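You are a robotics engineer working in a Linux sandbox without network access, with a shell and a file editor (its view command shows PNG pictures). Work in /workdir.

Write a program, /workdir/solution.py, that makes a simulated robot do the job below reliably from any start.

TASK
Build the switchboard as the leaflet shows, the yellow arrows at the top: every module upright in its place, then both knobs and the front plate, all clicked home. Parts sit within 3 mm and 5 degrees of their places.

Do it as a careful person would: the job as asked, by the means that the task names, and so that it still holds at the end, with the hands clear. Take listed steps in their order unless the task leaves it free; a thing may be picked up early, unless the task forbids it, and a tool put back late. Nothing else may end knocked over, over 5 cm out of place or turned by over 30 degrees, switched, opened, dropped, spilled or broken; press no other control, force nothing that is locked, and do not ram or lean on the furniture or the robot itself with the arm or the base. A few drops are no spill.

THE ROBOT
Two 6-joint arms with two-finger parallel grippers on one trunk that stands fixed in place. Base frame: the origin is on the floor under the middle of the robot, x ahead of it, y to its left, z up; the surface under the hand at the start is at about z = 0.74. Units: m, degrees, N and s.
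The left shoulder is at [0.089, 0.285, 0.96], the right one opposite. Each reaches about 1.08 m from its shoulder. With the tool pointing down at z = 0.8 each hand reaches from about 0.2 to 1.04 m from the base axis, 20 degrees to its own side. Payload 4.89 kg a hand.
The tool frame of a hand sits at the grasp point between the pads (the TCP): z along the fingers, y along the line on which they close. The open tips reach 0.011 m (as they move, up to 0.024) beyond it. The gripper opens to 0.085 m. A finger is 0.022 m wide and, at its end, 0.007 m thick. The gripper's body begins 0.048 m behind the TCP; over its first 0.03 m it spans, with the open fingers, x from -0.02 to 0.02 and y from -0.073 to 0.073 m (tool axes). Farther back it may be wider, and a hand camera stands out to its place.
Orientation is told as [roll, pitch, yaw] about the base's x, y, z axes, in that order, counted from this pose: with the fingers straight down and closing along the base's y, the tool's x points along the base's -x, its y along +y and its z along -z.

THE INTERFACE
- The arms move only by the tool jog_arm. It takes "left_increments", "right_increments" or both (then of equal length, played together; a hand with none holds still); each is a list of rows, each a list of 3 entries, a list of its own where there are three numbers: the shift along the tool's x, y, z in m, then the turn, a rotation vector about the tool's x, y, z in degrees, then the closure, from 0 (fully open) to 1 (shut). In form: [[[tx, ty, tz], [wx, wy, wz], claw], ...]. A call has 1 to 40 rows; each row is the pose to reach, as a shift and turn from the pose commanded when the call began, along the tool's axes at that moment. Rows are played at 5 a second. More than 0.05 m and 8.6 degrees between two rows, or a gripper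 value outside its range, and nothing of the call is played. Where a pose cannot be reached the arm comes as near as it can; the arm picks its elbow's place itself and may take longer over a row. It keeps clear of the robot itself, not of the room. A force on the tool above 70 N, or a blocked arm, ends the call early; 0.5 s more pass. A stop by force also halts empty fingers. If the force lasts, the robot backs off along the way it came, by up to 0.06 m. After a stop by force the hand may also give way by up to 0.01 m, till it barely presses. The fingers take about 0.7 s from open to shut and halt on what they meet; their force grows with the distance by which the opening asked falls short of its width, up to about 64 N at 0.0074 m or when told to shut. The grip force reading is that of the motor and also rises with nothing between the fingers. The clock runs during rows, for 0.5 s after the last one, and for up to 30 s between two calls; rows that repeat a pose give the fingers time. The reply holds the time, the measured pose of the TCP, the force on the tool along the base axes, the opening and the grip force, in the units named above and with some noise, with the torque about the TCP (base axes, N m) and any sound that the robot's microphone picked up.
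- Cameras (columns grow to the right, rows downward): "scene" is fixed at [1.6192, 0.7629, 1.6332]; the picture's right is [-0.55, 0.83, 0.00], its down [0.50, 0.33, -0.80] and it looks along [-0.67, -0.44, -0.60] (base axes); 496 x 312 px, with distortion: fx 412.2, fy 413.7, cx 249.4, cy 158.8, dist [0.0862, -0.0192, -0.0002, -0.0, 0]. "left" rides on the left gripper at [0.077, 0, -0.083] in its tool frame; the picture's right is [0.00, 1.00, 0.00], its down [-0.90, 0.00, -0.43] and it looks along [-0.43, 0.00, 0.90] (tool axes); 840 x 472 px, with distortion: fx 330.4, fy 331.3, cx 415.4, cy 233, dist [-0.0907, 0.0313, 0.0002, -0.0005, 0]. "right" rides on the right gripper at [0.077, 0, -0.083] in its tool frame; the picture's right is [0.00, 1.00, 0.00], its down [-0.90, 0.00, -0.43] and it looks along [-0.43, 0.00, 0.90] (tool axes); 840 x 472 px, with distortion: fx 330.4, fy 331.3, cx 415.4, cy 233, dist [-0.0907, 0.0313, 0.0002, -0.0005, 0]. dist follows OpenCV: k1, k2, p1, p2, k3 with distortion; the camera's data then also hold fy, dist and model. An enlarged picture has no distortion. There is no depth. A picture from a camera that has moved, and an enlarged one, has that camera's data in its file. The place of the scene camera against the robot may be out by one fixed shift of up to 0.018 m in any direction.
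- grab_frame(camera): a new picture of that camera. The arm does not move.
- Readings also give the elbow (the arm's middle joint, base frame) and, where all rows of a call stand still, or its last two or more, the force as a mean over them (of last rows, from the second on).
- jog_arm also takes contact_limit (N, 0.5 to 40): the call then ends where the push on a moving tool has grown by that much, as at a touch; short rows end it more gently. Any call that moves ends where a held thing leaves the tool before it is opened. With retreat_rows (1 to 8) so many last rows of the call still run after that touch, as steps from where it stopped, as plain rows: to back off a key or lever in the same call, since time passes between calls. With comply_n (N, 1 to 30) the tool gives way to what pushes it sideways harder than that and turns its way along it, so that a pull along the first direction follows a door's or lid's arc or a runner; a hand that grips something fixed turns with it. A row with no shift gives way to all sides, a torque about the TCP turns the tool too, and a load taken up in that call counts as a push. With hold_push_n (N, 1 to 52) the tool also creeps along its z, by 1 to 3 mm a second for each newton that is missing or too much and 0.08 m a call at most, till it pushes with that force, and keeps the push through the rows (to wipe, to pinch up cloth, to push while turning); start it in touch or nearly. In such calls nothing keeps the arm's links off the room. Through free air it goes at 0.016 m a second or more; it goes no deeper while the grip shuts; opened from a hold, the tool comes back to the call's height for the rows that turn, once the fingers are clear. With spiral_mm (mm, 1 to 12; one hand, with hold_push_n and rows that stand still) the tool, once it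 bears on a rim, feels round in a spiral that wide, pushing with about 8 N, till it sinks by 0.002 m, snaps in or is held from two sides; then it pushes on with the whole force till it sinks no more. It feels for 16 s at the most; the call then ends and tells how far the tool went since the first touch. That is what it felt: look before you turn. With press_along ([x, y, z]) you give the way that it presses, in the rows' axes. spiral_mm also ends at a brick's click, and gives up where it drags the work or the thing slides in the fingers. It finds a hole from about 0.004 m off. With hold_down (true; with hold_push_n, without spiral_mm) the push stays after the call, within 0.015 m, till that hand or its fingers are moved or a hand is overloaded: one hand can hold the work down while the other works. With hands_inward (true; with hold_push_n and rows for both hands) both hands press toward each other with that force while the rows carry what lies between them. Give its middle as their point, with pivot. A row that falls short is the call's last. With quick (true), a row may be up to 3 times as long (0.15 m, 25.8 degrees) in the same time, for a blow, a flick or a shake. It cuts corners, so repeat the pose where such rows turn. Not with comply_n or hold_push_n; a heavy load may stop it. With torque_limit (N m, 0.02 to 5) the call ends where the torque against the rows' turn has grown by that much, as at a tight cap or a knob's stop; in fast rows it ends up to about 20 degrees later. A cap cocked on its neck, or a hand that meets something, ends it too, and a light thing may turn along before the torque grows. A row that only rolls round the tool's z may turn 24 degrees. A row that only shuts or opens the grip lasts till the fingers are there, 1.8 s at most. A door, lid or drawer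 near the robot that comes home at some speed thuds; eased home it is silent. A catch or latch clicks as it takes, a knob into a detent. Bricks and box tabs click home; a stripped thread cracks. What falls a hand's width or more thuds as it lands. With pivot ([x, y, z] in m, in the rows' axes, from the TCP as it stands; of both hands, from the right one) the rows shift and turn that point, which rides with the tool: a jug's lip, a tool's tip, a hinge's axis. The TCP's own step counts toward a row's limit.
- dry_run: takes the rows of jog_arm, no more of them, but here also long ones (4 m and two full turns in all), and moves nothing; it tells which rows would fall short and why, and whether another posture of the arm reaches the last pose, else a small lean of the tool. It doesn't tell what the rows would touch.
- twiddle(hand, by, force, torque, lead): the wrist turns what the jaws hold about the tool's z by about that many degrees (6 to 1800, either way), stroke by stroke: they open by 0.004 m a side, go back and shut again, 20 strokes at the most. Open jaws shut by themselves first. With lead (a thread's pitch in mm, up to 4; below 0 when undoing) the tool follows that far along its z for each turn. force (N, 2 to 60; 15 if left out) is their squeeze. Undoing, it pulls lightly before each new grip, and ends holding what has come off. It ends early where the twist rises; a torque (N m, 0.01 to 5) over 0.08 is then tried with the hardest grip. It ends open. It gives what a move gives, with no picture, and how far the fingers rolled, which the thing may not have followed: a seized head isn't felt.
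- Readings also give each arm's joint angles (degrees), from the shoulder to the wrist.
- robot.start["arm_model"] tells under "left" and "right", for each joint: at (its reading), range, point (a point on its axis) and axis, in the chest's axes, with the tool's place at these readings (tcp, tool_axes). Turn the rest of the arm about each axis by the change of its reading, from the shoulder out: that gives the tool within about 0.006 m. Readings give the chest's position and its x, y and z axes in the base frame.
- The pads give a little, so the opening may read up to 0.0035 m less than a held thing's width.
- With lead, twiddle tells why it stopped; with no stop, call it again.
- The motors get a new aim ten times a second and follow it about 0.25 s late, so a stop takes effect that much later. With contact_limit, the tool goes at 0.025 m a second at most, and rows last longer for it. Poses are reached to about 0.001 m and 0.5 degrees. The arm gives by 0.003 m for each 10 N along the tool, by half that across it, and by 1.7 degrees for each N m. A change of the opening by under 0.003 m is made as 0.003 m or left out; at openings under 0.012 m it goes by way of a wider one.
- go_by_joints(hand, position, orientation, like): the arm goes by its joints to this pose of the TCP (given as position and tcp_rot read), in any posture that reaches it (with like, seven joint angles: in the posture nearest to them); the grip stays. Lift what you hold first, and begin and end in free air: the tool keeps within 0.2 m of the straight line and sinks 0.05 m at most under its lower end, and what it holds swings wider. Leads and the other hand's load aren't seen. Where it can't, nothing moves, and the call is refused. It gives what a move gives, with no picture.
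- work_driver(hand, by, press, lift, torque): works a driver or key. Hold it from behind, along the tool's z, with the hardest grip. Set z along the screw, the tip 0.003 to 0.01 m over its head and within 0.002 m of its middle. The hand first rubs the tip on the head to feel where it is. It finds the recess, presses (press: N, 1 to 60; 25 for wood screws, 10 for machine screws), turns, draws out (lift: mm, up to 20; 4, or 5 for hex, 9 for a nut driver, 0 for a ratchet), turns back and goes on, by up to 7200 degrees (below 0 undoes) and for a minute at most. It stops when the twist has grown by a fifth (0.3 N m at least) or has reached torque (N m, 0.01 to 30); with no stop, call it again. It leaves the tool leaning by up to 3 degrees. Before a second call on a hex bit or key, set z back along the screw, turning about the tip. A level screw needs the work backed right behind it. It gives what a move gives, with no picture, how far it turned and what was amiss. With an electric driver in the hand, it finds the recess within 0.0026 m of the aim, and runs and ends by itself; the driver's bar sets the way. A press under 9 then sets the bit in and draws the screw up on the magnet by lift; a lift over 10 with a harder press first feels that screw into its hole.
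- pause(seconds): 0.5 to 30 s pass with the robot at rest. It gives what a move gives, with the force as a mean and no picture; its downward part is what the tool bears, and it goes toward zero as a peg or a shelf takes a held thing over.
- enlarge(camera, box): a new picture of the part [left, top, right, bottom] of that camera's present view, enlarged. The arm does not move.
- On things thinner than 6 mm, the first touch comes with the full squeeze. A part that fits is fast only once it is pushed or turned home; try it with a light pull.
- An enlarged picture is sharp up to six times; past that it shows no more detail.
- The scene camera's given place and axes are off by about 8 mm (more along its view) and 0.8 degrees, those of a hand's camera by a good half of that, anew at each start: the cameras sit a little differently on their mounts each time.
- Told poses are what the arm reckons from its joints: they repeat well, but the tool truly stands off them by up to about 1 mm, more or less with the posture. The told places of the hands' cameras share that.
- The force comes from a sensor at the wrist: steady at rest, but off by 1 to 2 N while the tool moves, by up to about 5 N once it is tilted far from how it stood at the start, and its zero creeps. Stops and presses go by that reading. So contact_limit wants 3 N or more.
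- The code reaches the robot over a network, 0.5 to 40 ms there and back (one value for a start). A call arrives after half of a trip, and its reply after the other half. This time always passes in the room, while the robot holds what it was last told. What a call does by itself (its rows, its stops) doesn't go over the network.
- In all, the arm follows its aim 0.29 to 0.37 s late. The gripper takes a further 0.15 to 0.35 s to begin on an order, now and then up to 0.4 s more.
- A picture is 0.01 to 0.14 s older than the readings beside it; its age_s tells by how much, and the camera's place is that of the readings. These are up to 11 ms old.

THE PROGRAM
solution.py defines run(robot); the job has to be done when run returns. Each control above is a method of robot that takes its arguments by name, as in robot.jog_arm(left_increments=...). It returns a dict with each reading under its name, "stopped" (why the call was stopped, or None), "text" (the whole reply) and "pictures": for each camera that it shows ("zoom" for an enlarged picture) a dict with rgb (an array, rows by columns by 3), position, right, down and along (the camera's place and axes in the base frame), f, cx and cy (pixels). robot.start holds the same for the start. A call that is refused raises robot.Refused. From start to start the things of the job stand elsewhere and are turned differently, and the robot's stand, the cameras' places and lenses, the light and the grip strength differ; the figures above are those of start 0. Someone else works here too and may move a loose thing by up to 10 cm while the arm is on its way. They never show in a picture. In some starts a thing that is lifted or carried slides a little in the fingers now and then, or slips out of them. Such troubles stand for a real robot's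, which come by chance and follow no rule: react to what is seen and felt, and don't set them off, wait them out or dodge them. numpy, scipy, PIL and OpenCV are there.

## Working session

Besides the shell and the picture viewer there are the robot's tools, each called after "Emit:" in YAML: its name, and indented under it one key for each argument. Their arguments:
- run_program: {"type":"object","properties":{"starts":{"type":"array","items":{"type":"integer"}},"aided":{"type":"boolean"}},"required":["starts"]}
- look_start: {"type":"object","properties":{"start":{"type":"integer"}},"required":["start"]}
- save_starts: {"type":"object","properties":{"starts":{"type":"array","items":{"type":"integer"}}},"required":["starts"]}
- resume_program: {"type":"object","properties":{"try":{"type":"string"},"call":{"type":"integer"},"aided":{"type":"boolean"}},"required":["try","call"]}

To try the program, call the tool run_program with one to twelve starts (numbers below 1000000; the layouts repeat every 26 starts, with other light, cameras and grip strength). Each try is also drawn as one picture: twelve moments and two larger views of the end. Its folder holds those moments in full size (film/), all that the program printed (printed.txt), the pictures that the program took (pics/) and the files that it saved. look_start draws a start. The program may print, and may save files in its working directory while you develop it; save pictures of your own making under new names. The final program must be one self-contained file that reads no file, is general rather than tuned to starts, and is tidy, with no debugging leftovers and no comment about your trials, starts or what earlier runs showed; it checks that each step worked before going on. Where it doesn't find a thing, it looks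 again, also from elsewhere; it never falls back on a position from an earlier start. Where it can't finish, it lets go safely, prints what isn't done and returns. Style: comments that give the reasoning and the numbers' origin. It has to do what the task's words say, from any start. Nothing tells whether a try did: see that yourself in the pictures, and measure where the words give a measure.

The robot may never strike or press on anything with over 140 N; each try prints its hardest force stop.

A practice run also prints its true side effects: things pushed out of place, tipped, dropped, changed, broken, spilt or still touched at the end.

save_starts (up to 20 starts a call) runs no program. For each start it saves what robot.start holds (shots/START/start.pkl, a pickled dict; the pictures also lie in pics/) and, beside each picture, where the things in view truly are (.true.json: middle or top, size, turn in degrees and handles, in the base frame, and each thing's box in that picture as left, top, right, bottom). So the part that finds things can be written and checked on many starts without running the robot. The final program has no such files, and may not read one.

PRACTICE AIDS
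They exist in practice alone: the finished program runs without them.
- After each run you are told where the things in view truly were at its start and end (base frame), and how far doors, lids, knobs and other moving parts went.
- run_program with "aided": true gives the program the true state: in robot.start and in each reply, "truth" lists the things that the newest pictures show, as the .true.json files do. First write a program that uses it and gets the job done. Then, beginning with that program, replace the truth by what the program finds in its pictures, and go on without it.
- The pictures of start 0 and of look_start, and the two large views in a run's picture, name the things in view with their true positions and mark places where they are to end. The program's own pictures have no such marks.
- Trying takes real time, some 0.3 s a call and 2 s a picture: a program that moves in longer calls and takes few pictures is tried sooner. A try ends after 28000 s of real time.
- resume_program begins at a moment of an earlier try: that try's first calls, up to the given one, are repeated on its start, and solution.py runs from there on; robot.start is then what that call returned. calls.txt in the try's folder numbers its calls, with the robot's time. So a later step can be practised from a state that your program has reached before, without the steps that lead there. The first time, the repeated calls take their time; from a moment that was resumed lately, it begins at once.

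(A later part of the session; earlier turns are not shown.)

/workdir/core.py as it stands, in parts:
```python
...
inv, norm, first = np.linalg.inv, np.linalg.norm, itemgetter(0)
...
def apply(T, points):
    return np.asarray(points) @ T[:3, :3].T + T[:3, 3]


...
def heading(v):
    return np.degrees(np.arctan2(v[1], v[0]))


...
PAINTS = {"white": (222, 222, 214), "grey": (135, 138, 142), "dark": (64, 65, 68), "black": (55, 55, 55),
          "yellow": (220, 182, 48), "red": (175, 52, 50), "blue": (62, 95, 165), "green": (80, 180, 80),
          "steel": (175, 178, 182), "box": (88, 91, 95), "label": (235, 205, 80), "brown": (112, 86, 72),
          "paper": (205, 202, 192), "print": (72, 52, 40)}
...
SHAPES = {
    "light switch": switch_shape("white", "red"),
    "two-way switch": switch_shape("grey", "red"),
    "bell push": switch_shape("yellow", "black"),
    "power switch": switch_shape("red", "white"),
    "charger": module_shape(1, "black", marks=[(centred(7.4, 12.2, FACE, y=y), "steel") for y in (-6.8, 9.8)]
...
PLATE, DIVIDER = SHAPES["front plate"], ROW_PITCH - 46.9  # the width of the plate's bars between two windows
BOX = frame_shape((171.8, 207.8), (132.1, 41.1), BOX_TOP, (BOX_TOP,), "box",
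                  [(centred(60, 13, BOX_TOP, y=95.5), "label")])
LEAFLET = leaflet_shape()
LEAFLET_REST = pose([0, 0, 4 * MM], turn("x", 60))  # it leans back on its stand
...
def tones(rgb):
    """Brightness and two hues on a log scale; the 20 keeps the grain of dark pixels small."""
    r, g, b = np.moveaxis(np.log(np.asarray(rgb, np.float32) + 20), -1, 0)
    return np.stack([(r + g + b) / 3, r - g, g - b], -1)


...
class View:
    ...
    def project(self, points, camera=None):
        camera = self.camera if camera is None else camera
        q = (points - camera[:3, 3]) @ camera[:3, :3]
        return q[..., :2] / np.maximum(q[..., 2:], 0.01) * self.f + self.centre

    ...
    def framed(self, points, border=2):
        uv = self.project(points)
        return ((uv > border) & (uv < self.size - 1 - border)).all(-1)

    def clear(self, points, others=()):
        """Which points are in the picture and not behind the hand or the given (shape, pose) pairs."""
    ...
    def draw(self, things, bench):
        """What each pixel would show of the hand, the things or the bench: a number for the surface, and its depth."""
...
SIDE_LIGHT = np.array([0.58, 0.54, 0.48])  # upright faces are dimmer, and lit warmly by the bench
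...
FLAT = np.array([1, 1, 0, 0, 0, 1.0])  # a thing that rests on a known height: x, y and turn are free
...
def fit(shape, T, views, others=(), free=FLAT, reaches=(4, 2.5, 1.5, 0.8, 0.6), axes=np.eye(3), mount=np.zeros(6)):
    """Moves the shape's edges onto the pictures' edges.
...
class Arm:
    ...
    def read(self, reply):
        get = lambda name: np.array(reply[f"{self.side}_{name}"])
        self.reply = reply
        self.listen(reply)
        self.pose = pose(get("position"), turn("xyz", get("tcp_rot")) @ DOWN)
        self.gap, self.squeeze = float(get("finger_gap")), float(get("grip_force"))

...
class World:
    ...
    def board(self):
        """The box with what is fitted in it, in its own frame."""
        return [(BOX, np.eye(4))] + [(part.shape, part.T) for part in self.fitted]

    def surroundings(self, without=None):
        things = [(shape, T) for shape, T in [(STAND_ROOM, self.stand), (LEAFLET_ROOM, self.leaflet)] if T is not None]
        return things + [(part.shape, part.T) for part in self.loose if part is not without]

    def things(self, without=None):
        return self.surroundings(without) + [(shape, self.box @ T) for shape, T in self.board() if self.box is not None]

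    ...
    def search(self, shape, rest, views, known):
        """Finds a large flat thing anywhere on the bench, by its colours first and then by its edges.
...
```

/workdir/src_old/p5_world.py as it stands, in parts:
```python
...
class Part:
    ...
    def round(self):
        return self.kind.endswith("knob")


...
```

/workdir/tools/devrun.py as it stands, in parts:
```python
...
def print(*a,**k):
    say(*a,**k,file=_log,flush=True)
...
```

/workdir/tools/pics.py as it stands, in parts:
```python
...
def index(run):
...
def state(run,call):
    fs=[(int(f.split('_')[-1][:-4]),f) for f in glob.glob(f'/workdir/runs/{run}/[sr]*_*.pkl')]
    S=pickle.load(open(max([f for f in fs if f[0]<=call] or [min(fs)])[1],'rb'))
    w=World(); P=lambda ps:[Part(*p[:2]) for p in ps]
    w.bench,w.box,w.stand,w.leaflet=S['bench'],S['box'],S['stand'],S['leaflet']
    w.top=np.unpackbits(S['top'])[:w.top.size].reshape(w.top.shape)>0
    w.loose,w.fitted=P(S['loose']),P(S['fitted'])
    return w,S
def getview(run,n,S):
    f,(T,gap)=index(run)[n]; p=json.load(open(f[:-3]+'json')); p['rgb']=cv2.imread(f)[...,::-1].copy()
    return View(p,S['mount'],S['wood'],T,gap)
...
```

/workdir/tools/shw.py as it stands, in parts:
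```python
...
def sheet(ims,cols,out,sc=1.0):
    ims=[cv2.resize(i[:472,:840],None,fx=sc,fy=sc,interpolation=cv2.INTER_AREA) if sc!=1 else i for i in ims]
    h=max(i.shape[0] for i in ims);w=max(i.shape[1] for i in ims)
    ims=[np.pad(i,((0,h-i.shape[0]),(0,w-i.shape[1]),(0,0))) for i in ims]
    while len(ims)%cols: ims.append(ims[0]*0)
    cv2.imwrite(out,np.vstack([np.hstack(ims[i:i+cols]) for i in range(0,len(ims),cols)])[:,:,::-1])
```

View /workdir/view/a.png

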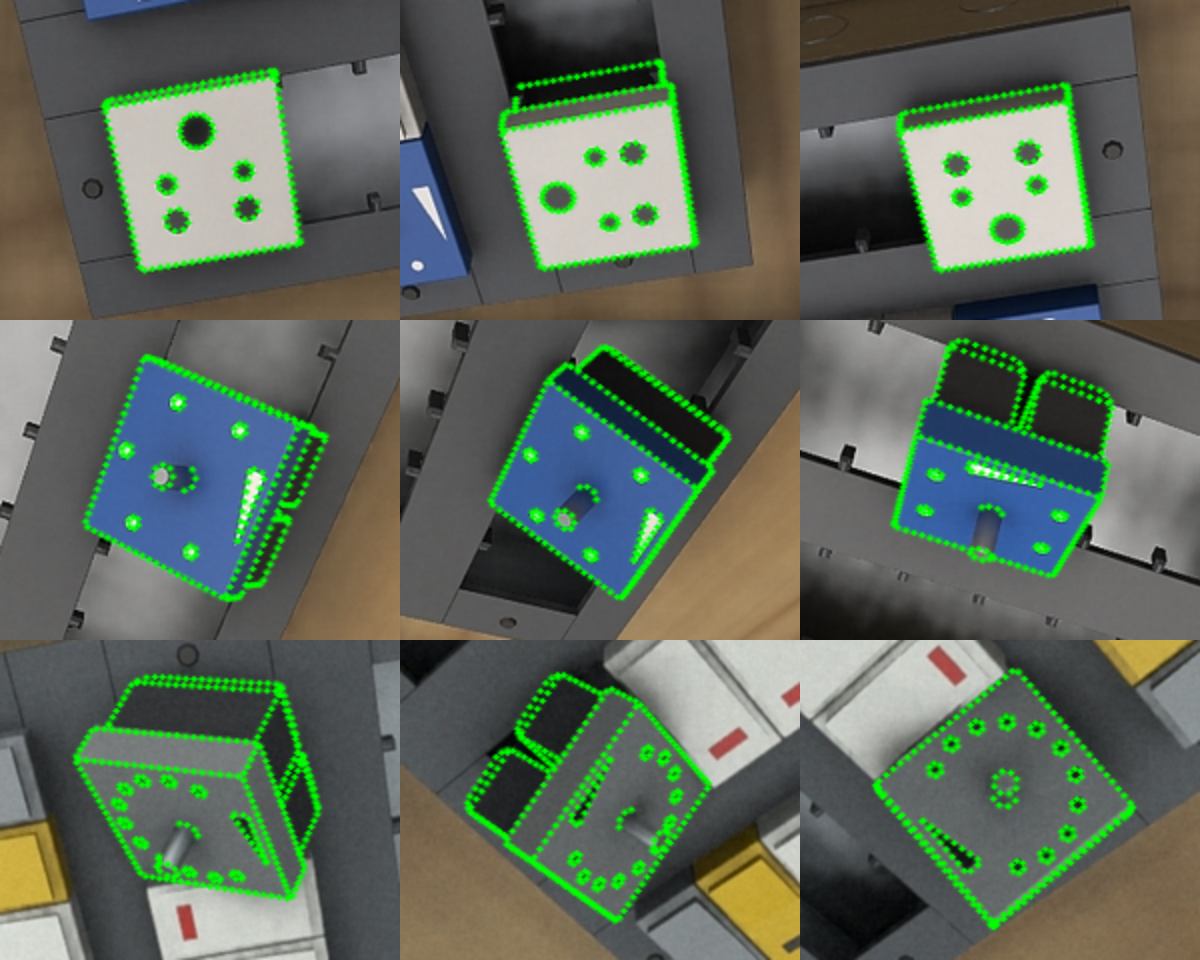

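```bash
cd /workdir && python3 tools/pics.py 016_start2 3 0.66 191 016_start4:194 016_start3:329 016_start8:335 016_start9:352 016_start12:400; grep -A12 '^  #178 ' runs/016_start4/log.txt | cut -c1-250; grep -A9 '^  #174 ' runs/016_start4/log.txt | cut -c1-250;  grep 'seen front' runs/016*/log.txt | cut -c1-80 | head -20
```

```text
  #178 look
box [0.85 0.95] [0.4812 0.1124] 0.07
  #179 328.4 5 [0.0085 0.0004 0.1013]  [0.8374, 0.2324, 0.8656] [0.1, -0.1, 3.2] F [0.6, 0.1, 0.6] [-0.01, 0.09, 0.01] 0.0399 0.0
  #180 329.5 2 [0.0008 0.0005 0.0303]  [0.8361, 0.233, 0.8355] [0.1, -0.1, 3.2] F [0.5, -0.2, 0.8] [0.04, 0.07, 0.0] 0.0399 0.0
  #181 330.4 1 [-0.0005 -0.0002  0.0002]  [0.8372, 0.2327, 0.8353] [0.1, -0.1, 3.2] F [-0.2, -0.1, 0.2] [0.02, -0.04, -0.01] 0.0399 0.0
  #182 331.3 1 [0.0006 0.0002 0.    ]  [0.8361, 0.233, 0.8355] [0.1, -0.1, 3.2] F [0.2, 0.0, -0.1] [0.0, 0.03, -0.01] 0.0399 0.1
  #183 332.2 1 [-0.0005 -0.0002  0.0002]  [0.8362, 0.2328, 0.8352] [0.1, -0.1, 3.2] F [0.1, 0.0, 0.2] [-0.01, 0.01, 0.0] 0.0399 0.2
settled 3 [-0.1053  0.0944 -0.1211] [0.4014 0.0663]
  #184 334.1 7 [ 0.   -0.    0.02] {'contact_limit': 4} [0.8365, 0.2329, 0.8205] [0.1, -0.1, 3.2] F [0.3, 0.0, 1.6] [0.0, 0.06, 0.0] 0.0399 0.0 stopped in row 7 (left hand): the force on the tool changed by as much as was asked; the commanded pose no
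press at 1.2013700107564238
  #185 337.3 9 [ 0. -0.  0.] {'hold_push_n': 50} [0.8368, 0.2327, 0.8198] [-0.1, -0.4, 3.1] F [-13.5, 2.4, 52.9] [-0.45, 0.57, 0.13] 0.0369 33.4 heard: snap
pressed 0.44428425390779375 1
  #186 338.4 3 [-0.0001  0.0001 -0.0455]  [0.8363, 0.2326, 0.8369] [0.3, 0.3, 3.2] F [0.1, 0.0, -0.7] [-0.02, 0.01, -0.01] 0.0399 0.0 stopped in row 3 (left hand): the held thing left the tool; the commanded pose is now the measured one
  #174 322.2 1 [0. 0. 0.]  [0.8365, 0.2323, 0.8164] [0.0, -1.2, 3.2] F [0.2, 0.1, 0.6] [-0.01, 0.03, 0.01] 0.0521 0.1
  #175 323.5 3 [-0.001   0.0002 -0.0441]  [0.8377, 0.2327, 0.8344] [0.0, 0.2, 3.2] F [0.2, 0.1, -0.2] [-0.01, 0.03, -0.01] 0.0521 0.0
  #176 324.6 2 [ 0.0012 -0.0002 -0.0261]  [0.837, 0.2323, 0.861] [0.2, -0.3, 3.2] F [-0.1, 0.1, -0.4] [0.0, -0.02, -0.01] 0.0521 0.0
  #177 326.4 5 [-0.0093 -0.0003 -0.106 ]  [0.8453, 0.2326, 0.9666] [-0.1, 0.1, -0.2] F [0.0, -0.5, -0.2] [0.06, 0.01, -0.02] 0.0521 0.0
  #178 look
box [0.85 0.95] [0.4812 0.1124] 0.07
  #179 328.4 5 [0.0085 0.0004 0.1013]  [0.8374, 0.2324, 0.8656] [0.1, -0.1, 3.2] F [0.6, 0.1, 0.6] [-0.01, 0.09, 0.01] 0.0399 0.0
  #180 329.5 2 [0.0008 0.0005 0.0303]  [0.8361, 0.233, 0.8355] [0.1, -0.1, 3.2] F [0.5, -0.2, 0.8] [0.04, 0.07, 0.0] 0.0399 0.0
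  #181 330.4 1 [-0.0005 -0.0002  0.0002]  [0.8372, 0.2327, 0.8353] [0.1, -0.1, 3.2] F [-0.2, -0.1, 0.2] [0.02, -0.04, -0.01] 0.0399 0.0
  #182 331.3 1 [0.0006 0.0002 0.    ]  [0.8361, 0.233, 0.8355] [0.1, -0.1, 3.2] F [0.2, 0.0, -0.1] [0.0, 0.03, -0.01] 0.0399 0.1
runs/016_start10/log.txt:seen front plate 0.7336956521739131 -0.0782611880863879
runs/016_start10/log.txt:seen front plate 0.8472222222222222 0.19566268293624764
runs/016_start10/log.txt:seen front plate 0.9445983379501385 0.752051274929274
runs/016_start12/log.txt:seen front plate 0.32113821138211385 -0.898086315859004
runs/016_start12/log.txt:seen front plate 0.35772357723577236 -1.053567785157295
runs/016_start12/log.txt:seen front plate 0.33739837398373984 -0.944490572795647
runs/016_start12/log.txt:seen front plate 0.35234215885947046 -0.985958860175669
runs/016_start12/log.txt:seen front plate 0.3048780487804878 -0.9701939503147942
runs/016_start12/log.txt:seen front plate 0.3562753036437247 -0.8743693094871201
runs/016_start12/log.txt:seen front plate 0.266260162601626 -0.7717214833597708
runs/016_start12/log.txt:seen front plate 0.3150406504065041 -0.93383959976224
runs/016_start5/log.txt:seen front plate 0.5833333333333334 -0.41649409677966404
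runs/016_start5/log.txt:seen front plate 0.9246376811594202 1.0487613931635884
runs/016_start7/log.txt:seen front plate 0.6808943089430894 -1.5188950002097599
runs/016_start7/log.txt:seen front plate 0.7848837209302325 0.33552094393246784
runs/016_start9/log.txt:seen front plate 0.3353658536585366 -0.5037796046186683
runs/016_start9/log.txt:seen front plate 0.31910569105691056 -0.2299925439579415
runs/016_start9/log.txt:seen front plate 0.332657200811359 -0.6057139894416582
runs/016_start9/log.txt:seen front plate 0.3130081300813008 -0.5804455673118966
runs/016_start9/log.txt:seen front plate 0.29471544715447157 -0.408113495826775
```

View /workdir/view/a.png

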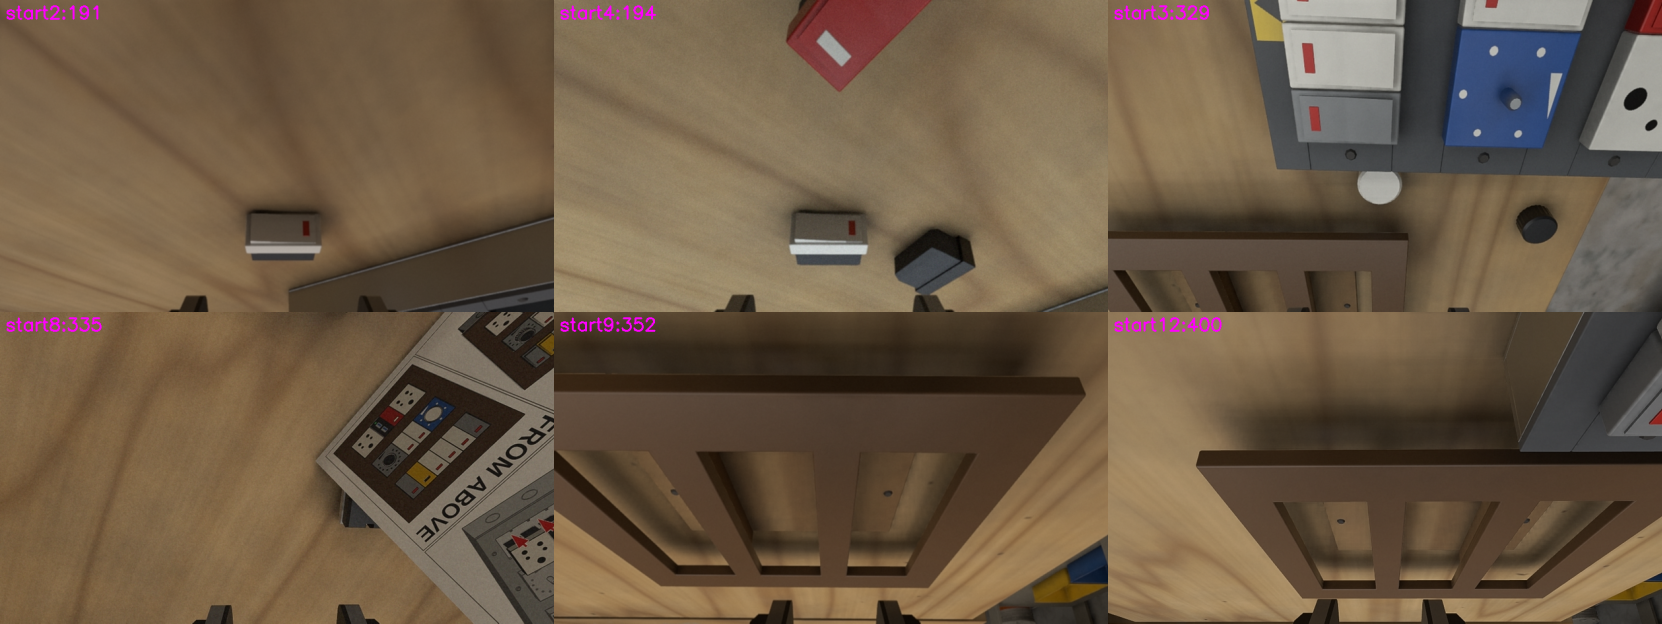

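```bash
cd /workdir && grep -B8 -A3 '^  #173 ' runs/016_start4/log.txt | cut -c1-230; grep -B14 '^  #258 ' runs/016_start9/log.txt | tail -9| cut -c1-230; python3 - <<'EOF'
import glob,re,numpy as np
P=[];Q=[];F=[];B=[];H=[]
for f in sorted(glob.glob('/workdir/runs/016*/log.txt')):
    L=open(f).read().splitlines(); fs=[]
    for i,l in enumerate(L):
        if l.startswith('proud'): P.append(round(float(l.split()[1]),1))
        if l.startswith('pushed'): Q.append(round(float(l.split()[1]),1))
        if l.startswith('box'): B.append(min(map(float,l[5:l.index(']')].split())))
        if l.startswith('held'): H.append(float(re.search(r' (\d\.\d+) \[',l)[1]))
        if l.startswith('took'): fs.append(float(l.split()[-2]))
        if l.startswith('plate lies') or l.startswith('cal'): print(f[14:25],l)
    print(f[14:25],'grip',np.median(fs))
print('proud',np.histogram(P,[-5,0,1,2,3,5,6,7,8,10,12,15,30]))
print('pushed',np.histogram(Q,[-9,-5,-4,-3,-2,-1,0,1,2,5]))
print('box',np.sort(B)[:25]); print('held',np.sort(H)[:20])
EOF
```

```text
  #169 look
held light switch 0.95 [ 1.1828  0.2876 -0.5122] [0.0859 0.3264 0.0186]
box [0.88 0.97] [0.0916 0.0493] 0.03
  #170 313.3 2 [-0.001  -0.0006  0.0151]  [0.8371, 0.2321, 0.8492] [0.0, -0.5, 3.5] F [0.1, 0.1, 0.2] [-0.01, 0.01, 0.0] 0.0448 30.7
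settled 0 [-0.0184  0.0726 -0.3709] [-0.5182  0.38  ]
  #171 315.9 12 [0.0004 0.     0.041 ] {'contact_limit': 5} [0.8367, 0.2322, 0.8179] [0.0, -0.5, 3.4] F [0.0, 0.1, 1.4] [0.0, -0.04, 0.0] 0.0448 31.3 stopped in row 11 (left hand): the force on the tool changed by as much as was a
proud 7.406992474979557
  #172 317.6 1 [-0.  0.  0.]  [0.8366, 0.2322, 0.8181] [0.0, -0.5, 3.4] F [0.2, 0.1, 1.1] [-0.01, 0.03, 0.02] 0.0448 51.7
  #173 320.1 9 [-0.  0. -0.] {'hold_push_n': 50} [0.8365, 0.2323, 0.8163] [0.0, -1.3, 3.2] F [-18.2, 2.4, 49.7] [0.0, 0.1, -0.07] 0.0448 52.5
pushed 5.806992474979622
  #174 322.2 1 [0. 0. 0.]  [0.8365, 0.2323, 0.8164] [0.0, -1.2, 3.2] F [0.2, 0.1, 0.6] [-0.01, 0.03, 0.01] 0.0521 0.1
  #175 323.5 3 [-0.001   0.0002 -0.0441]  [0.8377, 0.2327, 0.8344] [0.0, 0.2, 3.2] F [0.2, 0.1, -0.2] [-0.01, 0.03, -0.01] 0.0521 0.0
  #254 474.9 13 [-0.4012 -0.0108 -0.0015]  [0.8613, 0.3148, 0.8638] [0.1, -0.3, 1.5] F [-0.2, -0.1, -0.5] [0.01, -0.06, -0.01] 0.0449 24.2
  #255 look
held power switch 0.94 [0.0542 0.1416 0.8862] [0.0044 0.7011 0.0523]
box [0.92 0.98] [0.1832 0.2234] -0.03
  #256 476.2 2 [0.0003 0.0002 0.0128]  [0.8613, 0.3149, 0.8516] [0.2, -0.8, 1.8] F [0.3, 0.3, -0.2] [-0.04, 0.0, -0.01] 0.0449 24.5
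settled 0 [-0.193  -0.107  -0.1517] [-0.1737  0.0438]
  #257 479.1 12 [ 0.0006 -0.0001  0.041 ] {'contact_limit': 5} [0.8614, 0.3147, 0.8183] [0.2, -0.8, 1.8] F [-0.4, -0.7, 1.1] [0.11, -0.04, -0.01] 0.0449 24.3 stopped in row 12 (left hand): the force on the tool changed by as much 
proud 5.3093023040819975
  #258 480.6 1 [ 0. -0. -0.]  [0.8614, 0.3146, 0.8187] [0.2, -0.8, 1.8] F [-0.2, -0.5, 1.1] [0.05, -0.05, -0.02] 0.0449 40.9
016_start1/ cal 5 0.96 0.7400044878901316
016_start1/ grip 32.150000000000006
016_start10 cal 5 0.94 0.7405853253684265
016_start10 plate lies [1.1274 0.944  0.5605 0.7439] [-0.4182  0.4167] 0.8947368421052632
016_start10 grip 25.1
016_start11 cal 5 0.91 0.7400351082200355
016_start11 grip 38.6
016_start12 cal 5 0.88 0.7412662350857329
016_start12 grip 35.349999999999994
016_start2/ cal 5 0.87 0.7402662350857329
016_start2/ grip 33.1
016_start3/ cal 5 0.92 0.7403541261133498
016_start3/ grip 29.4
016_start4/ cal 5 0.88 0.7399784162383153
016_start4/ grip 31.3
016_start5/ cal 5 0.89 0.7402044878901316
016_start5/ plate lies [0.8831 0.5454 0.8304 1.1681] [ 0.4309 -0.3286] 0.8898007033997656
016_start5/ grip 32.2
016_start6/ cal 5 0.96 0.7393975065766681
016_start6/ grip 58.4
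016_start7/ cal 5 0.95 0.7400662350857328
016_start7/ plate lies [1.1807 1.1928 1.0049 0.9927] [ 0.6117 -0.1439] 0.9178082191780822
016_start7/ grip 35.7
016_start8/ cal 5 0.94 0.7399492149742023
016_start8/ grip 27.95
016_start9/ cal 5 0.92 0.7407593981600207
016_start9/ grip 24.3
proud (array([ 1, 23, 89,  5,  3,  5, 12,  6,  1,  6,  0,  2]), array([-5,  0,  1,  2,  3,  5,  6,  7,  8, 10, 12, 15, 30]))
pushed (array([ 6,  2, 28, 32, 25, 41, 12,  1,  0]), array([-9, -5, -4, -3, -2, -1,  0,  1,  2,  5]))
box [0.05 0.15 0.6  0.85 0.85 0.86 0.86 0.86 0.86 0.86 0.86 0.86 0.87 0.87
 0.87 0.87 0.87 0.87 0.87 0.87 0.87 0.87 0.87 0.87 0.87]
held [0.66 0.66 0.68 0.71 0.72 0.72 0.73 0.73 0.75 0.79 0.79 0.8  0.82 0.82
 0.82 0.82 0.82 0.82 0.83 0.83]
```

```bash
cd /workdir && cat > tools/a3.py <<'EOF'
from pics import *
np.set_printoptions(precision=4,suppress=True,linewidth=200)
ims=[]
for run,n in [('016_start9',352),('016_start12',400)]:
    W,S=state(run,n); v=getview(run,n,S); p=[p for p in W.loose if p.flat][0]
    print(p.T[:3,3],heading(p.T[:,0]),np.degrees(np.arcsin(v.tool[2,0])),v.eye)
    ims.append(draw(v,[(PLATE,p.T)]))
    T,sh=fit(PLATE,p.T,[v],W.things(without=p),FLAT,(6,4,2.5,1.5,0.8)); print(T[:3,3],heading(T[:,0]),sh)
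    T,sh=fit(PLATE,p.T,[v],W.things(without=p),FLAT+[0,0,0.005,0,0,0],(6,4,2.5,1.5,0.8)); print(T[:3,3],heading(T[:,0]),sh)
    ims.append(draw(v,[(PLATE,T)]))
sheet(ims,2,'/workdir/view/a.png')
EOF
cd tools; python3 a3.py
```

```text
[1.0876 0.1808 0.7638] 0.1507942882183452 -42.0 [0.9104 0.2125 0.8675]
[1.0867 0.1803 0.7638] 0.10802062143289395 0.3353658536585366
[1.0852 0.1816 0.7655] 0.10783413204994664 0.963265306122449
[1.0879 0.1288 0.7643] -0.06541559484413462 -42.099999999999994 [0.8748 0.0975 0.8673]
[1.0879 0.1301 0.7643] -0.2997468845860457 0.32113821138211385
[1.0849 0.1305 0.7663] 0.188893362610696 0.9918367346938776
```

View /workdir/view/a.png

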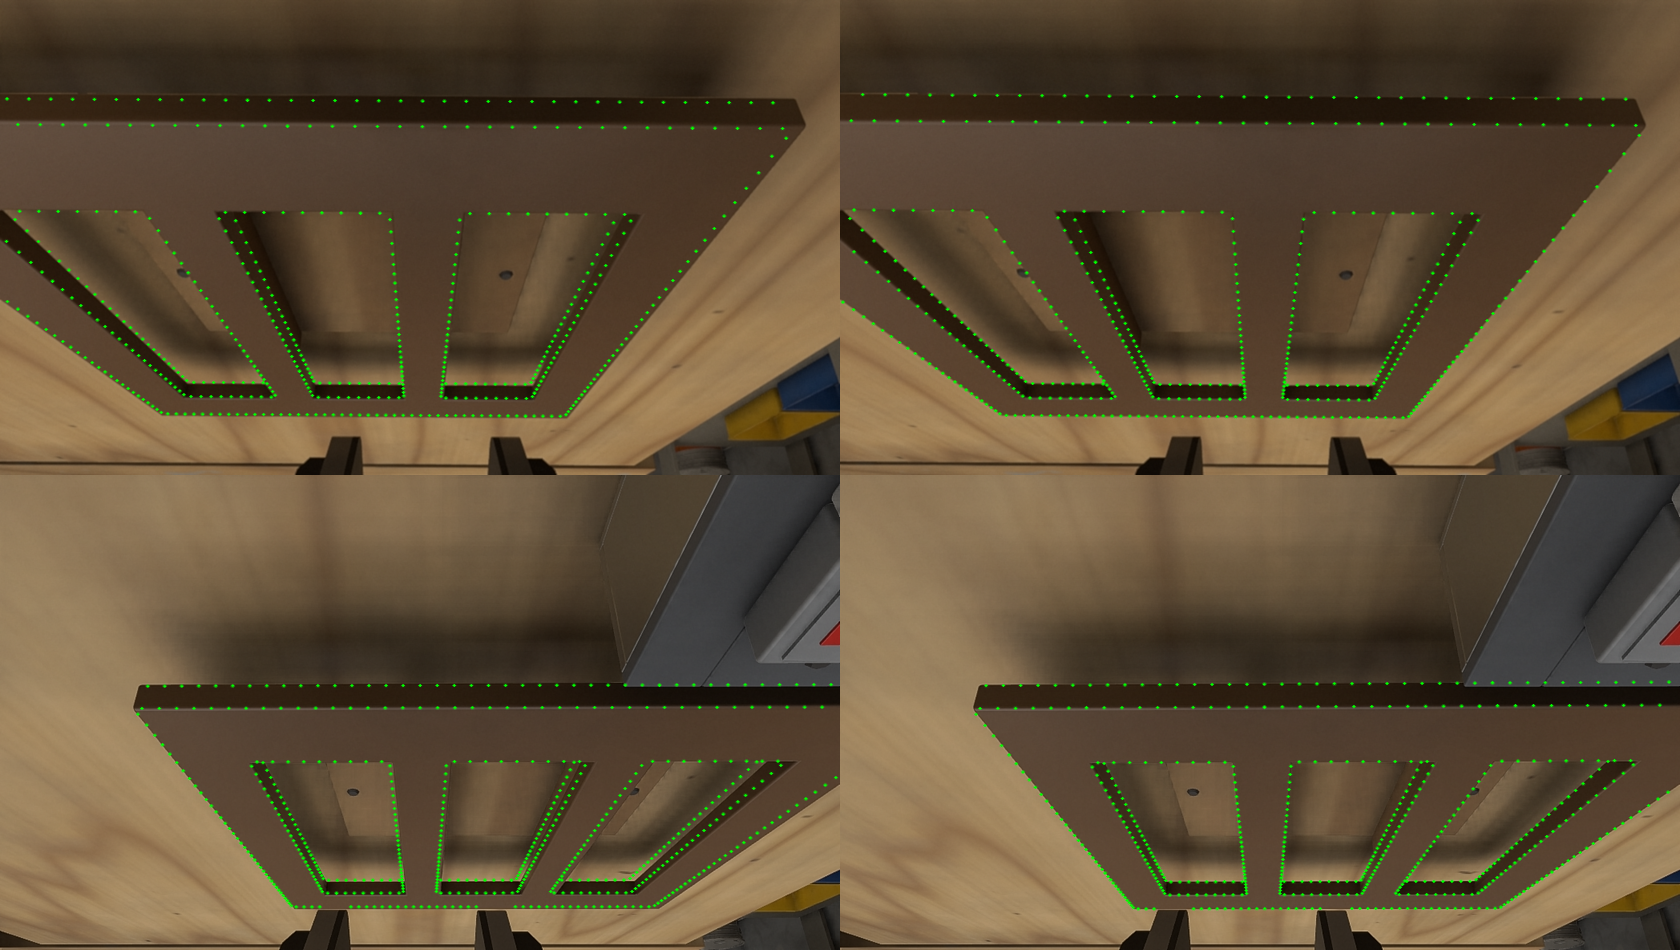

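```bash
cd /workdir && python3 - <<'EOF'
import glob,re,numpy as np
for f in sorted(glob.glob('/workdir/runs/016*/log.txt')+glob.glob('/workdir/runs/015*/log.txt')):
    L=open(f).read().splitlines(); out=[]
    for i,l in enumerate(L):
        if l.startswith('held'):
            m=re.match(r'held (.*) (\S+) \[(.*)\] \[(.*)\]',l); d=np.array(m[3].split(),float); r=np.array(m[4].split(),float)
            if np.abs(d).max()>1.7 or np.abs(r).max()>2.5: out.append(f'{m[1][:8]} {m[2]} d={d.round(1).tolist()} r={r.round(0).tolist()}')
        if 'left the tool' in l and l.startswith('Trouble') or 'slipped' in l: out.append('DROP')
    print(f[14:25],*out,sep='\n     ')
EOF
```

```text
015_start0/
     DROP
     light sw 0.96 d=[0.4, 0.3, 2.5] r=[0.0, 0.0, 0.0]
     DROP
     dimmer 0.84 d=[0.1, -0.1, 3.9] r=[-0.0, -1.0, 0.0]
     front pl 0.96 d=[0.8, -0.3, -2.1] r=[-0.0, -0.0, -0.0]
015_start11
     bell pus 0.89 d=[-1.8, -0.3, -0.5] r=[-0.0, -0.0, -0.0]
     bell pus 0.94 d=[-0.8, 0.2, 4.2] r=[-0.0, -1.0, 0.0]
     fan regu 0.91 d=[-0.5, 0.3, 2.9] r=[0.0, 0.0, 0.0]
     DROP
016_start1/
     light sw 0.94 d=[0.0, -0.4, 3.9] r=[-0.0, -1.0, -0.0]
     two-way  0.97 d=[2.2, 0.2, 1.2] r=[0.0, 0.0, 0.0]
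     light sw 0.98 d=[0.1, -0.3, 3.9] r=[-0.0, -0.0, -0.0]
     DROP
     five-pin 0.98 d=[0.4, -0.0, 4.7] r=[0.0, 1.0, 0.0]
016_start10
     light sw 0.95 d=[-2.0, -0.1, 1.5] r=[-0.0, 1.0, -0.0]
     light sw 0.95 d=[-1.7, -0.5, 0.3] r=[-0.0, -1.0, -0.0]
     charger 0.93 d=[-2.0, -0.1, 0.6] r=[-0.0, -0.0, 0.0]
     front pl 0.97 d=[0.1, -0.1, -1.9] r=[-0.0, -0.0, -0.0]
016_start11
     two-way  0.91 d=[0.5, -0.2, 1.9] r=[-0.0, -1.0, -0.0]
     bell pus 0.92 d=[-2.2, 0.1, 0.9] r=[0.0, -0.0, -0.0]
     two-way  0.94 d=[0.2, 0.3, 4.1] r=[0.0, 1.0, 0.0]
     light sw 0.71 d=[-0.3, -0.1, 11.0] r=[0.0, -17.0, -0.0]
     light sw 0.9 d=[-0.3, 0.2, 2.2] r=[-0.0, 4.0, 0.0]
     DROP
016_start12
     light sw 0.72 d=[-2.2, -0.3, 8.2] r=[-0.0, 15.0, -0.0]
     light sw 0.73 d=[-3.7, -0.3, 7.5] r=[0.0, 2.0, -0.0]
     light sw 0.85 d=[2.9, -0.7, -5.8] r=[-0.0, -2.0, -0.0]
     bell pus 0.92 d=[-2.1, -0.8, 0.4] r=[-0.0, 0.0, -0.0]
     light sw 0.83 d=[0.5, -0.5, 0.9] r=[-0.0, -3.0, -0.0]
     light sw 0.8 d=[1.7, -0.7, 2.5] r=[-0.0, -1.0, 0.0]
     charger 0.73 d=[1.6, -0.2, -5.3] r=[0.0, -3.0, -0.0]
     black kn 0.66 d=[1.4, -0.2, -2.3] r=[-0.0, 11.0, -0.0]
     black kn 0.66 d=[0.6, -0.3, -2.7] r=[-0.0, -9.0, -0.0]
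016_start2/
     bell pus 0.82 d=[-2.0, 0.5, 0.6] r=[0.0, -0.0, 0.0]
016_start3/
     charger 1.0 d=[-2.7, -0.1, 1.9] r=[0.0, 4.0, -0.0]
016_start4/
     bell pus 0.93 d=[-1.2, -0.0, 2.2] r=[0.0, -0.0, -0.0]
     two-way  0.82 d=[-1.9, 0.3, 0.7] r=[0.0, 1.0, 0.0]
     DROP
016_start5/
     bell pus 0.82 d=[4.4, 0.1, 3.8] r=[0.0, 17.0, -0.0]
     charger 0.9 d=[1.2, -0.0, 0.5] r=[0.0, -3.0, -0.0]
016_start6/
     DROP
016_start7/
     bell pus 0.82 d=[0.3, -0.2, 2.5] r=[-0.0, -1.0, 0.0]
     light sw 0.86 d=[-2.4, -0.5, 1.0] r=[-0.0, -0.0, -0.0]
     charger 0.85 d=[4.4, 0.0, 4.3] r=[0.0, 16.0, -0.0]
     front pl 0.92 d=[0.5, -0.4, -2.4] r=[0.0, -0.0, 0.0]
016_start8/
     DROP
016_start9/
     bell pus 0.86 d=[-1.2, -0.0, 1.9] r=[-0.0, 3.0, 0.0]
     bell pus 0.9 d=[-1.7, 0.2, 1.0] r=[0.0, -0.0, 0.0]
     light sw 0.87 d=[-1.7, -0.1, 0.6] r=[-0.0, 1.0, 0.0]
     DROP
```

```bash
cd /workdir && cat > tools/a4.py <<'EOF'
from pics import *
np.set_printoptions(precision=2,suppress=True,linewidth=200)
print('box',tones(PAINTS['box']),'white',tones(PAINTS['white']))
for s in range(1,13):
    run=f'016_start{s}'; W,S=state(run,0); I=sorted(index(run)); out=[];wh=[]
    for n in I[7:12]:
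        v=getview(run,n,S); W.fitted=[]; T,sh=fit(BOX,W.box,[v]); P=apply(T,BOX.skin[~BOX.marked]); ok=v.clear(P); uv=v.project(P[ok]).round().astype(int)
        out.append(np.median(v.tones[uv[:,1],uv[:,0]],0))
    for n in I[:6]:
        v=getview(run,n,S)
        for p in W.loose:
            if p.kind=='five-pin insert':
                m=(p.shape.normals[:,2]>0.9)&~p.shape.marked; P=apply(p.T,p.shape.skin[m]); ok=v.clear(P)
                if ok.mean()>0.9: uv=v.project(P[ok]).round().astype(int); wh.append(np.median(v.tones[uv[:,1],uv[:,0]],0))
    print(s,S['wood'],np.median(out,0),np.ptp(out,axis=0),'white',np.median(wh,0),np.ptp(wh,axis=0))
EOF
cd tools; python3 a4.py
```

```text
box [ 4.71 -0.03 -0.04] white [5.48 0.   0.03]
1 [144. 118.  87.] [ 4.78 -0.01  0.03] [0.05 0.01 0.02] white [5.5  0.02 0.11] [0.05 0.01 0.01]
2 [128. 104.  75.] [ 4.76 -0.01  0.04] [0.06 0.01 0.01] white [5.44 0.02 0.1 ] [0.08 0.02 0.01]
3 [146. 123.  90.] [ 4.78 -0.01  0.05] [0.09 0.05 0.06] white [5.46 0.02 0.11] [0.11 0.   0.  ]
4 [142. 124.  94.] [ 4.78 -0.01  0.05] [0.05 0.01 0.01] white [5.46 0.03 0.12] [0.1  0.01 0.01]
5 [176. 152. 108.] [4.8  0.01 0.04] [0.05 0.01 0.01] white [5.41 0.02 0.08] [0.06 0.01 0.01]
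6 [169. 139.  99.] [4.78 0.   0.04] [0.05 0.01 0.01] white [5.47 0.03 0.1 ] [0.15 0.01 0.01]
7 [177. 151. 114.] [4.77 0.01 0.04] [0.08 0.01 0.01] white [5.45 0.03 0.11] [0.02 0.01 0.  ]
8 [131. 105.  74.] [ 4.79 -0.01  0.04] [0.04 0.01 0.  ] white [5.49 0.02 0.1 ] [0.11 0.01 0.02]
9 [154. 123.  85.] [ 4.8  -0.01  0.05] [0.05 0.01 0.01] white [5.51 0.02 0.09] [0.02 0.   0.01]
10 [146. 125.  92.] [ 4.8  -0.02  0.04] [0.06 0.01 0.01] white [5.42 0.03 0.11] [0.11 0.   0.01]
11 [155. 134.  98.] [ 4.8  -0.01  0.05] [0.05 0.   0.01] white [5.44 0.03 0.11] [0.05 0.01 0.01]
12 [157. 131.  95.] [ 4.79 -0.01  0.05] [0.06 0.01 0.02] white [5.51 0.02 0.1 ] [0.04 0.01 0.01]
```

```bash
cd /workdir && cat > tools/a5.py <<'EOF'
from pics import *
import collections
np.set_printoptions(precision=2,suppress=True,linewidth=200)
D=collections.defaultdict(list); name={v:k for k,v in PAINTS.items()}
for s in range(1,13):
    run=f'016_start{s}'; I=sorted(index(run))
    for n in I[:70:1]:
        W,S=state(run,n); v=getview(run,n,S)
        if v.size[1]>472 or v.f<500: continue
        items=[(p.shape,p.T,W.things(without=p),p.kind) for p in W.loose]+[(BOX,W.box,W.surroundings()+[(a,W.box@b) for a,b in W.board()[1:]],'box'),(LEAFLET,W.leaflet@LEAFLET_REST,[],'leaf')]
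        for shape,T,others,kind in items:
            if not v.framed(apply(T,shape.middle)[None],30)[0] or norm(apply(T,shape.middle)-v.eye)>(0.35 if kind in SHAPES and kind!='front plate' else 0.7): continue
            T,sh=fit(shape,T,[v],others,FLAT+[0,0,0.002,0,0,0],(3,2,1.2,0.8))
            if sh<(0.7 if kind!='leaf' else 0.3): continue
            P=apply(T,shape.skin); N=shape.normals@T[:3,:3].T; r=v.eye-P; r/=norm(r,axis=1,keepdims=True)
            ok=v.clear(P,others+[(shape,T)])&((r*N).sum(1)>0.3); uv=v.project(P).round().astype(int)
            for pc in np.unique(shape.paints,axis=0):
                for nm,mm in (('top',N[:,2]>0.45),('side',abs(N[:,2])<=0.3)):
                  for mk in (0,1):
                    q=ok&mm&(shape.paints==pc).all(1)&(shape.marked==mk)
                    if q.sum()>12: D[name[tuple(pc)],mk,nm].append(np.median(v.tones[uv[q,1],uv[q,0]],0))
pickle.dump(dict(D),open('/workdir/data/paints.pkl','wb'))
def rgb(t): g=t[0]-(t[1]-t[2])/3; return np.exp([g+t[1],g,g-t[2]])-20
for k in sorted(D):
    a=np.array(D[k]); m=np.median(a,0); print(k,len(a),'model',tones(np.array(PAINTS[k[0]])*(1 if k[2]=='top' else SIDE_LIGHT)),'seen',m,'sd',a.std(0),'p3/97',np.percentile(a[:,0],[3,97]),rgb(m).round())
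EOF
cd tools; time python3 a5.py
```

```text
real	0m27.440s
user	0m24.875s
sys	0m1.653s
```

```bash
cd /workdir/tools && python3 - <<'EOF'
from pics import *
W,S=state('016_start1',0); I=sorted(index('016_start1'))
for n in I[:16]:
    v=getview('016_start1',n,S); print(n,v.size,v.f)
EOF
```

```text
5 [840 475] 509.0
7 [840 475] 509.0
9 [840 475] 509.0
11 [840 475] 509.0
13 [840 475] 509.0
15 [840 475] 509.0
17 [840 475] 509.0
19 [840 475] 509.0
21 [840 475] 509.0
23 [840 475] 509.0
25 [840 475] 509.0
27 [840 475] 509.0
34 [840 475] 509.0
40 [840 475] 464.1
49 [840 475] 509.0
58 [840 475] 509.0
```

```bash
cd /workdir/tools && sed -i 's/if v.size\[1\]>472 or v.f<500: continue/if v.f<490: continue/' a5.py && time python3 a5.py
```

```text
('black', 0, 'side') 54 model [3.9  0.04 0.07] seen [3.86 0.14 0.24] sd [0.13 0.04 0.06] p3/97 [3.65 4.1 ] [36. 29. 18.]
('black', 0, 'top') 64 model [4.32 0.   0.  ] seen [4.51 0.01 0.05] sd [0.18 0.01 0.01] p3/97 [4.13 4.67] [74. 73. 68.]
('black', 1, 'side') 10 model [3.9  0.04 0.07] seen [3.78 0.19 0.44] sd [0.1  0.02 0.08] p3/97 [3.68 4.  ] [38. 28. 11.]
('black', 1, 'top') 93 model [4.32 0.   0.  ] seen [4.6  0.01 0.07] sd [0.31 0.01 0.02] p3/97 [3.9  4.85] [82. 81. 74.]
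('blue', 0, 'side') 13 model [ 4.3  -0.24 -0.33] seen [ 4.21 -0.1  -0.21] sd [0.13 0.07 0.05] p3/97 [4.06 4.46] [39. 45. 60.]
('blue', 0, 'top') 28 model [ 4.79 -0.34 -0.48] seen [ 4.88 -0.28 -0.35] sd [0.11 0.06 0.04] p3/97 [4.64 4.99] [ 77. 108. 162.]
('box', 0, 'top') 246 model [ 4.71 -0.03 -0.04] seen [ 4.74 -0.    0.04] sd [0.06 0.01 0.01] p3/97 [4.58 4.82] [96. 96. 92.]
('box', 1, 'top') 25 model [ 4.71 -0.03 -0.04] seen [4.46 0.03 0.09] sd [0.02 0.01 0.01] p3/97 [4.42 4.5 ] [71. 69. 61.]
('brown', 0, 'top') 117 model [4.69 0.22 0.14] seen [4.59 0.2  0.23] sd [0.08 0.02 0.03] p3/97 [4.52 4.79] [102.  79.  59.]
('dark', 0, 'side') 233 model [4.01 0.04 0.05] seen [3.87 0.11 0.17] sd [0.15 0.02 0.03] p3/97 [3.65 4.11] [35. 29. 21.]
('dark', 0, 'top') 125 model [ 4.45 -0.01 -0.03] seen [4.53 0.   0.04] sd [0.08 0.01 0.01] p3/97 [4.38 4.64] [74. 74. 70.]
('grey', 0, 'side') 45 model [4.54 0.04 0.07] seen [4.5  0.08 0.15] sd [0.14 0.02 0.03] p3/97 [4.25 4.73] [80. 72. 59.]
('grey', 0, 'top') 62 model [ 5.06 -0.02 -0.03] seen [ 5.08 -0.    0.06] sd [0.07 0.01 0.01] p3/97 [4.96 5.2 ] [144. 144. 135.]
('label', 1, 'top') 222 model [5.19 0.13 0.81] seen [5.21 0.13 0.64] sd [0.06 0.01 0.08] p3/97 [5.09 5.3 ] [228. 198.  95.]
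('paper', 0, 'top') 43 model [5.39 0.01 0.05] seen [5.02 0.05 0.13] sd [0.04 0.01 0.01] p3/97 [4.99 5.12] [144. 135. 117.]
('print', 1, 'top') 43 model [4.3  0.25 0.18] seen [4.17 0.17 0.19] sd [0.04 0.02 0.01] p3/97 [4.12 4.26] [57. 45. 34.]
('red', 0, 'side') 37 model [4.15 0.93 0.09] seen [4.13 0.84 0.31] sd [0.12 0.12 0.03] p3/97 [3.93 4.41] [100.  32.  18.]
('red', 0, 'top') 51 model [4.6  1.   0.03] seen [4.68 0.81 0.1 ] sd [0.13 0.14 0.02] p3/97 [4.45 4.88] [171.  65.  57.]
('red', 1, 'side') 45 model [4.15 0.93 0.09] seen [4.09 0.75 0.28] sd [0.12 0.09 0.02] p3/97 [3.87 4.35] [89. 31. 19.]
('red', 1, 'top') 108 model [4.6  1.   0.03] seen [4.84 0.68 0.1 ] sd [0.1  0.1  0.01] p3/97 [4.63 4.96] [186.  84.  74.]
('steel', 0, 'side') 14 model [4.74 0.05 0.08] seen [ 4.45 -0.19 -0.28] sd [0.09 0.12 0.19] p3/97 [4.36 4.63] [49. 63. 90.]
('steel', 1, 'side') 20 model [4.74 0.05 0.08] seen [4.57 0.06 0.11] sd [0.15 0.02 0.03] p3/97 [4.33 4.79] [84. 78. 68.]
('white', 0, 'side') 185 model [4.92 0.06 0.13] seen [4.84 0.1  0.19] sd [0.17 0.02 0.03] p3/97 [4.55 5.12] [123. 110.  87.]
('white', 0, 'top') 235 model [5.48 0.   0.03] seen [5.47 0.02 0.1 ] sd [0.05 0.01 0.01] p3/97 [5.36 5.57] [230. 225. 201.]
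('white', 1, 'top') 76 model [5.48 0.   0.03] seen [5.47 0.04 0.11] sd [0.07 0.03 0.04] p3/97 [5.37 5.61] [233. 223. 197.]
('yellow', 0, 'side') 12 model [4.51 0.22 1.01] seen [4.36 0.26 1.22] sd [0.18 0.03 0.14] p3/97 [4.18 4.73] [120.  88.  12.]
('yellow', 0, 'top') 16 model [5.   0.17 1.09] seen [4.94 0.19 1.19] sd [0.1  0.01 0.2 ] p3/97 [4.82 5.14] [216. 175.  39.]
real	1m8.642s
user	1m6.905s
sys	0m1.184s
```

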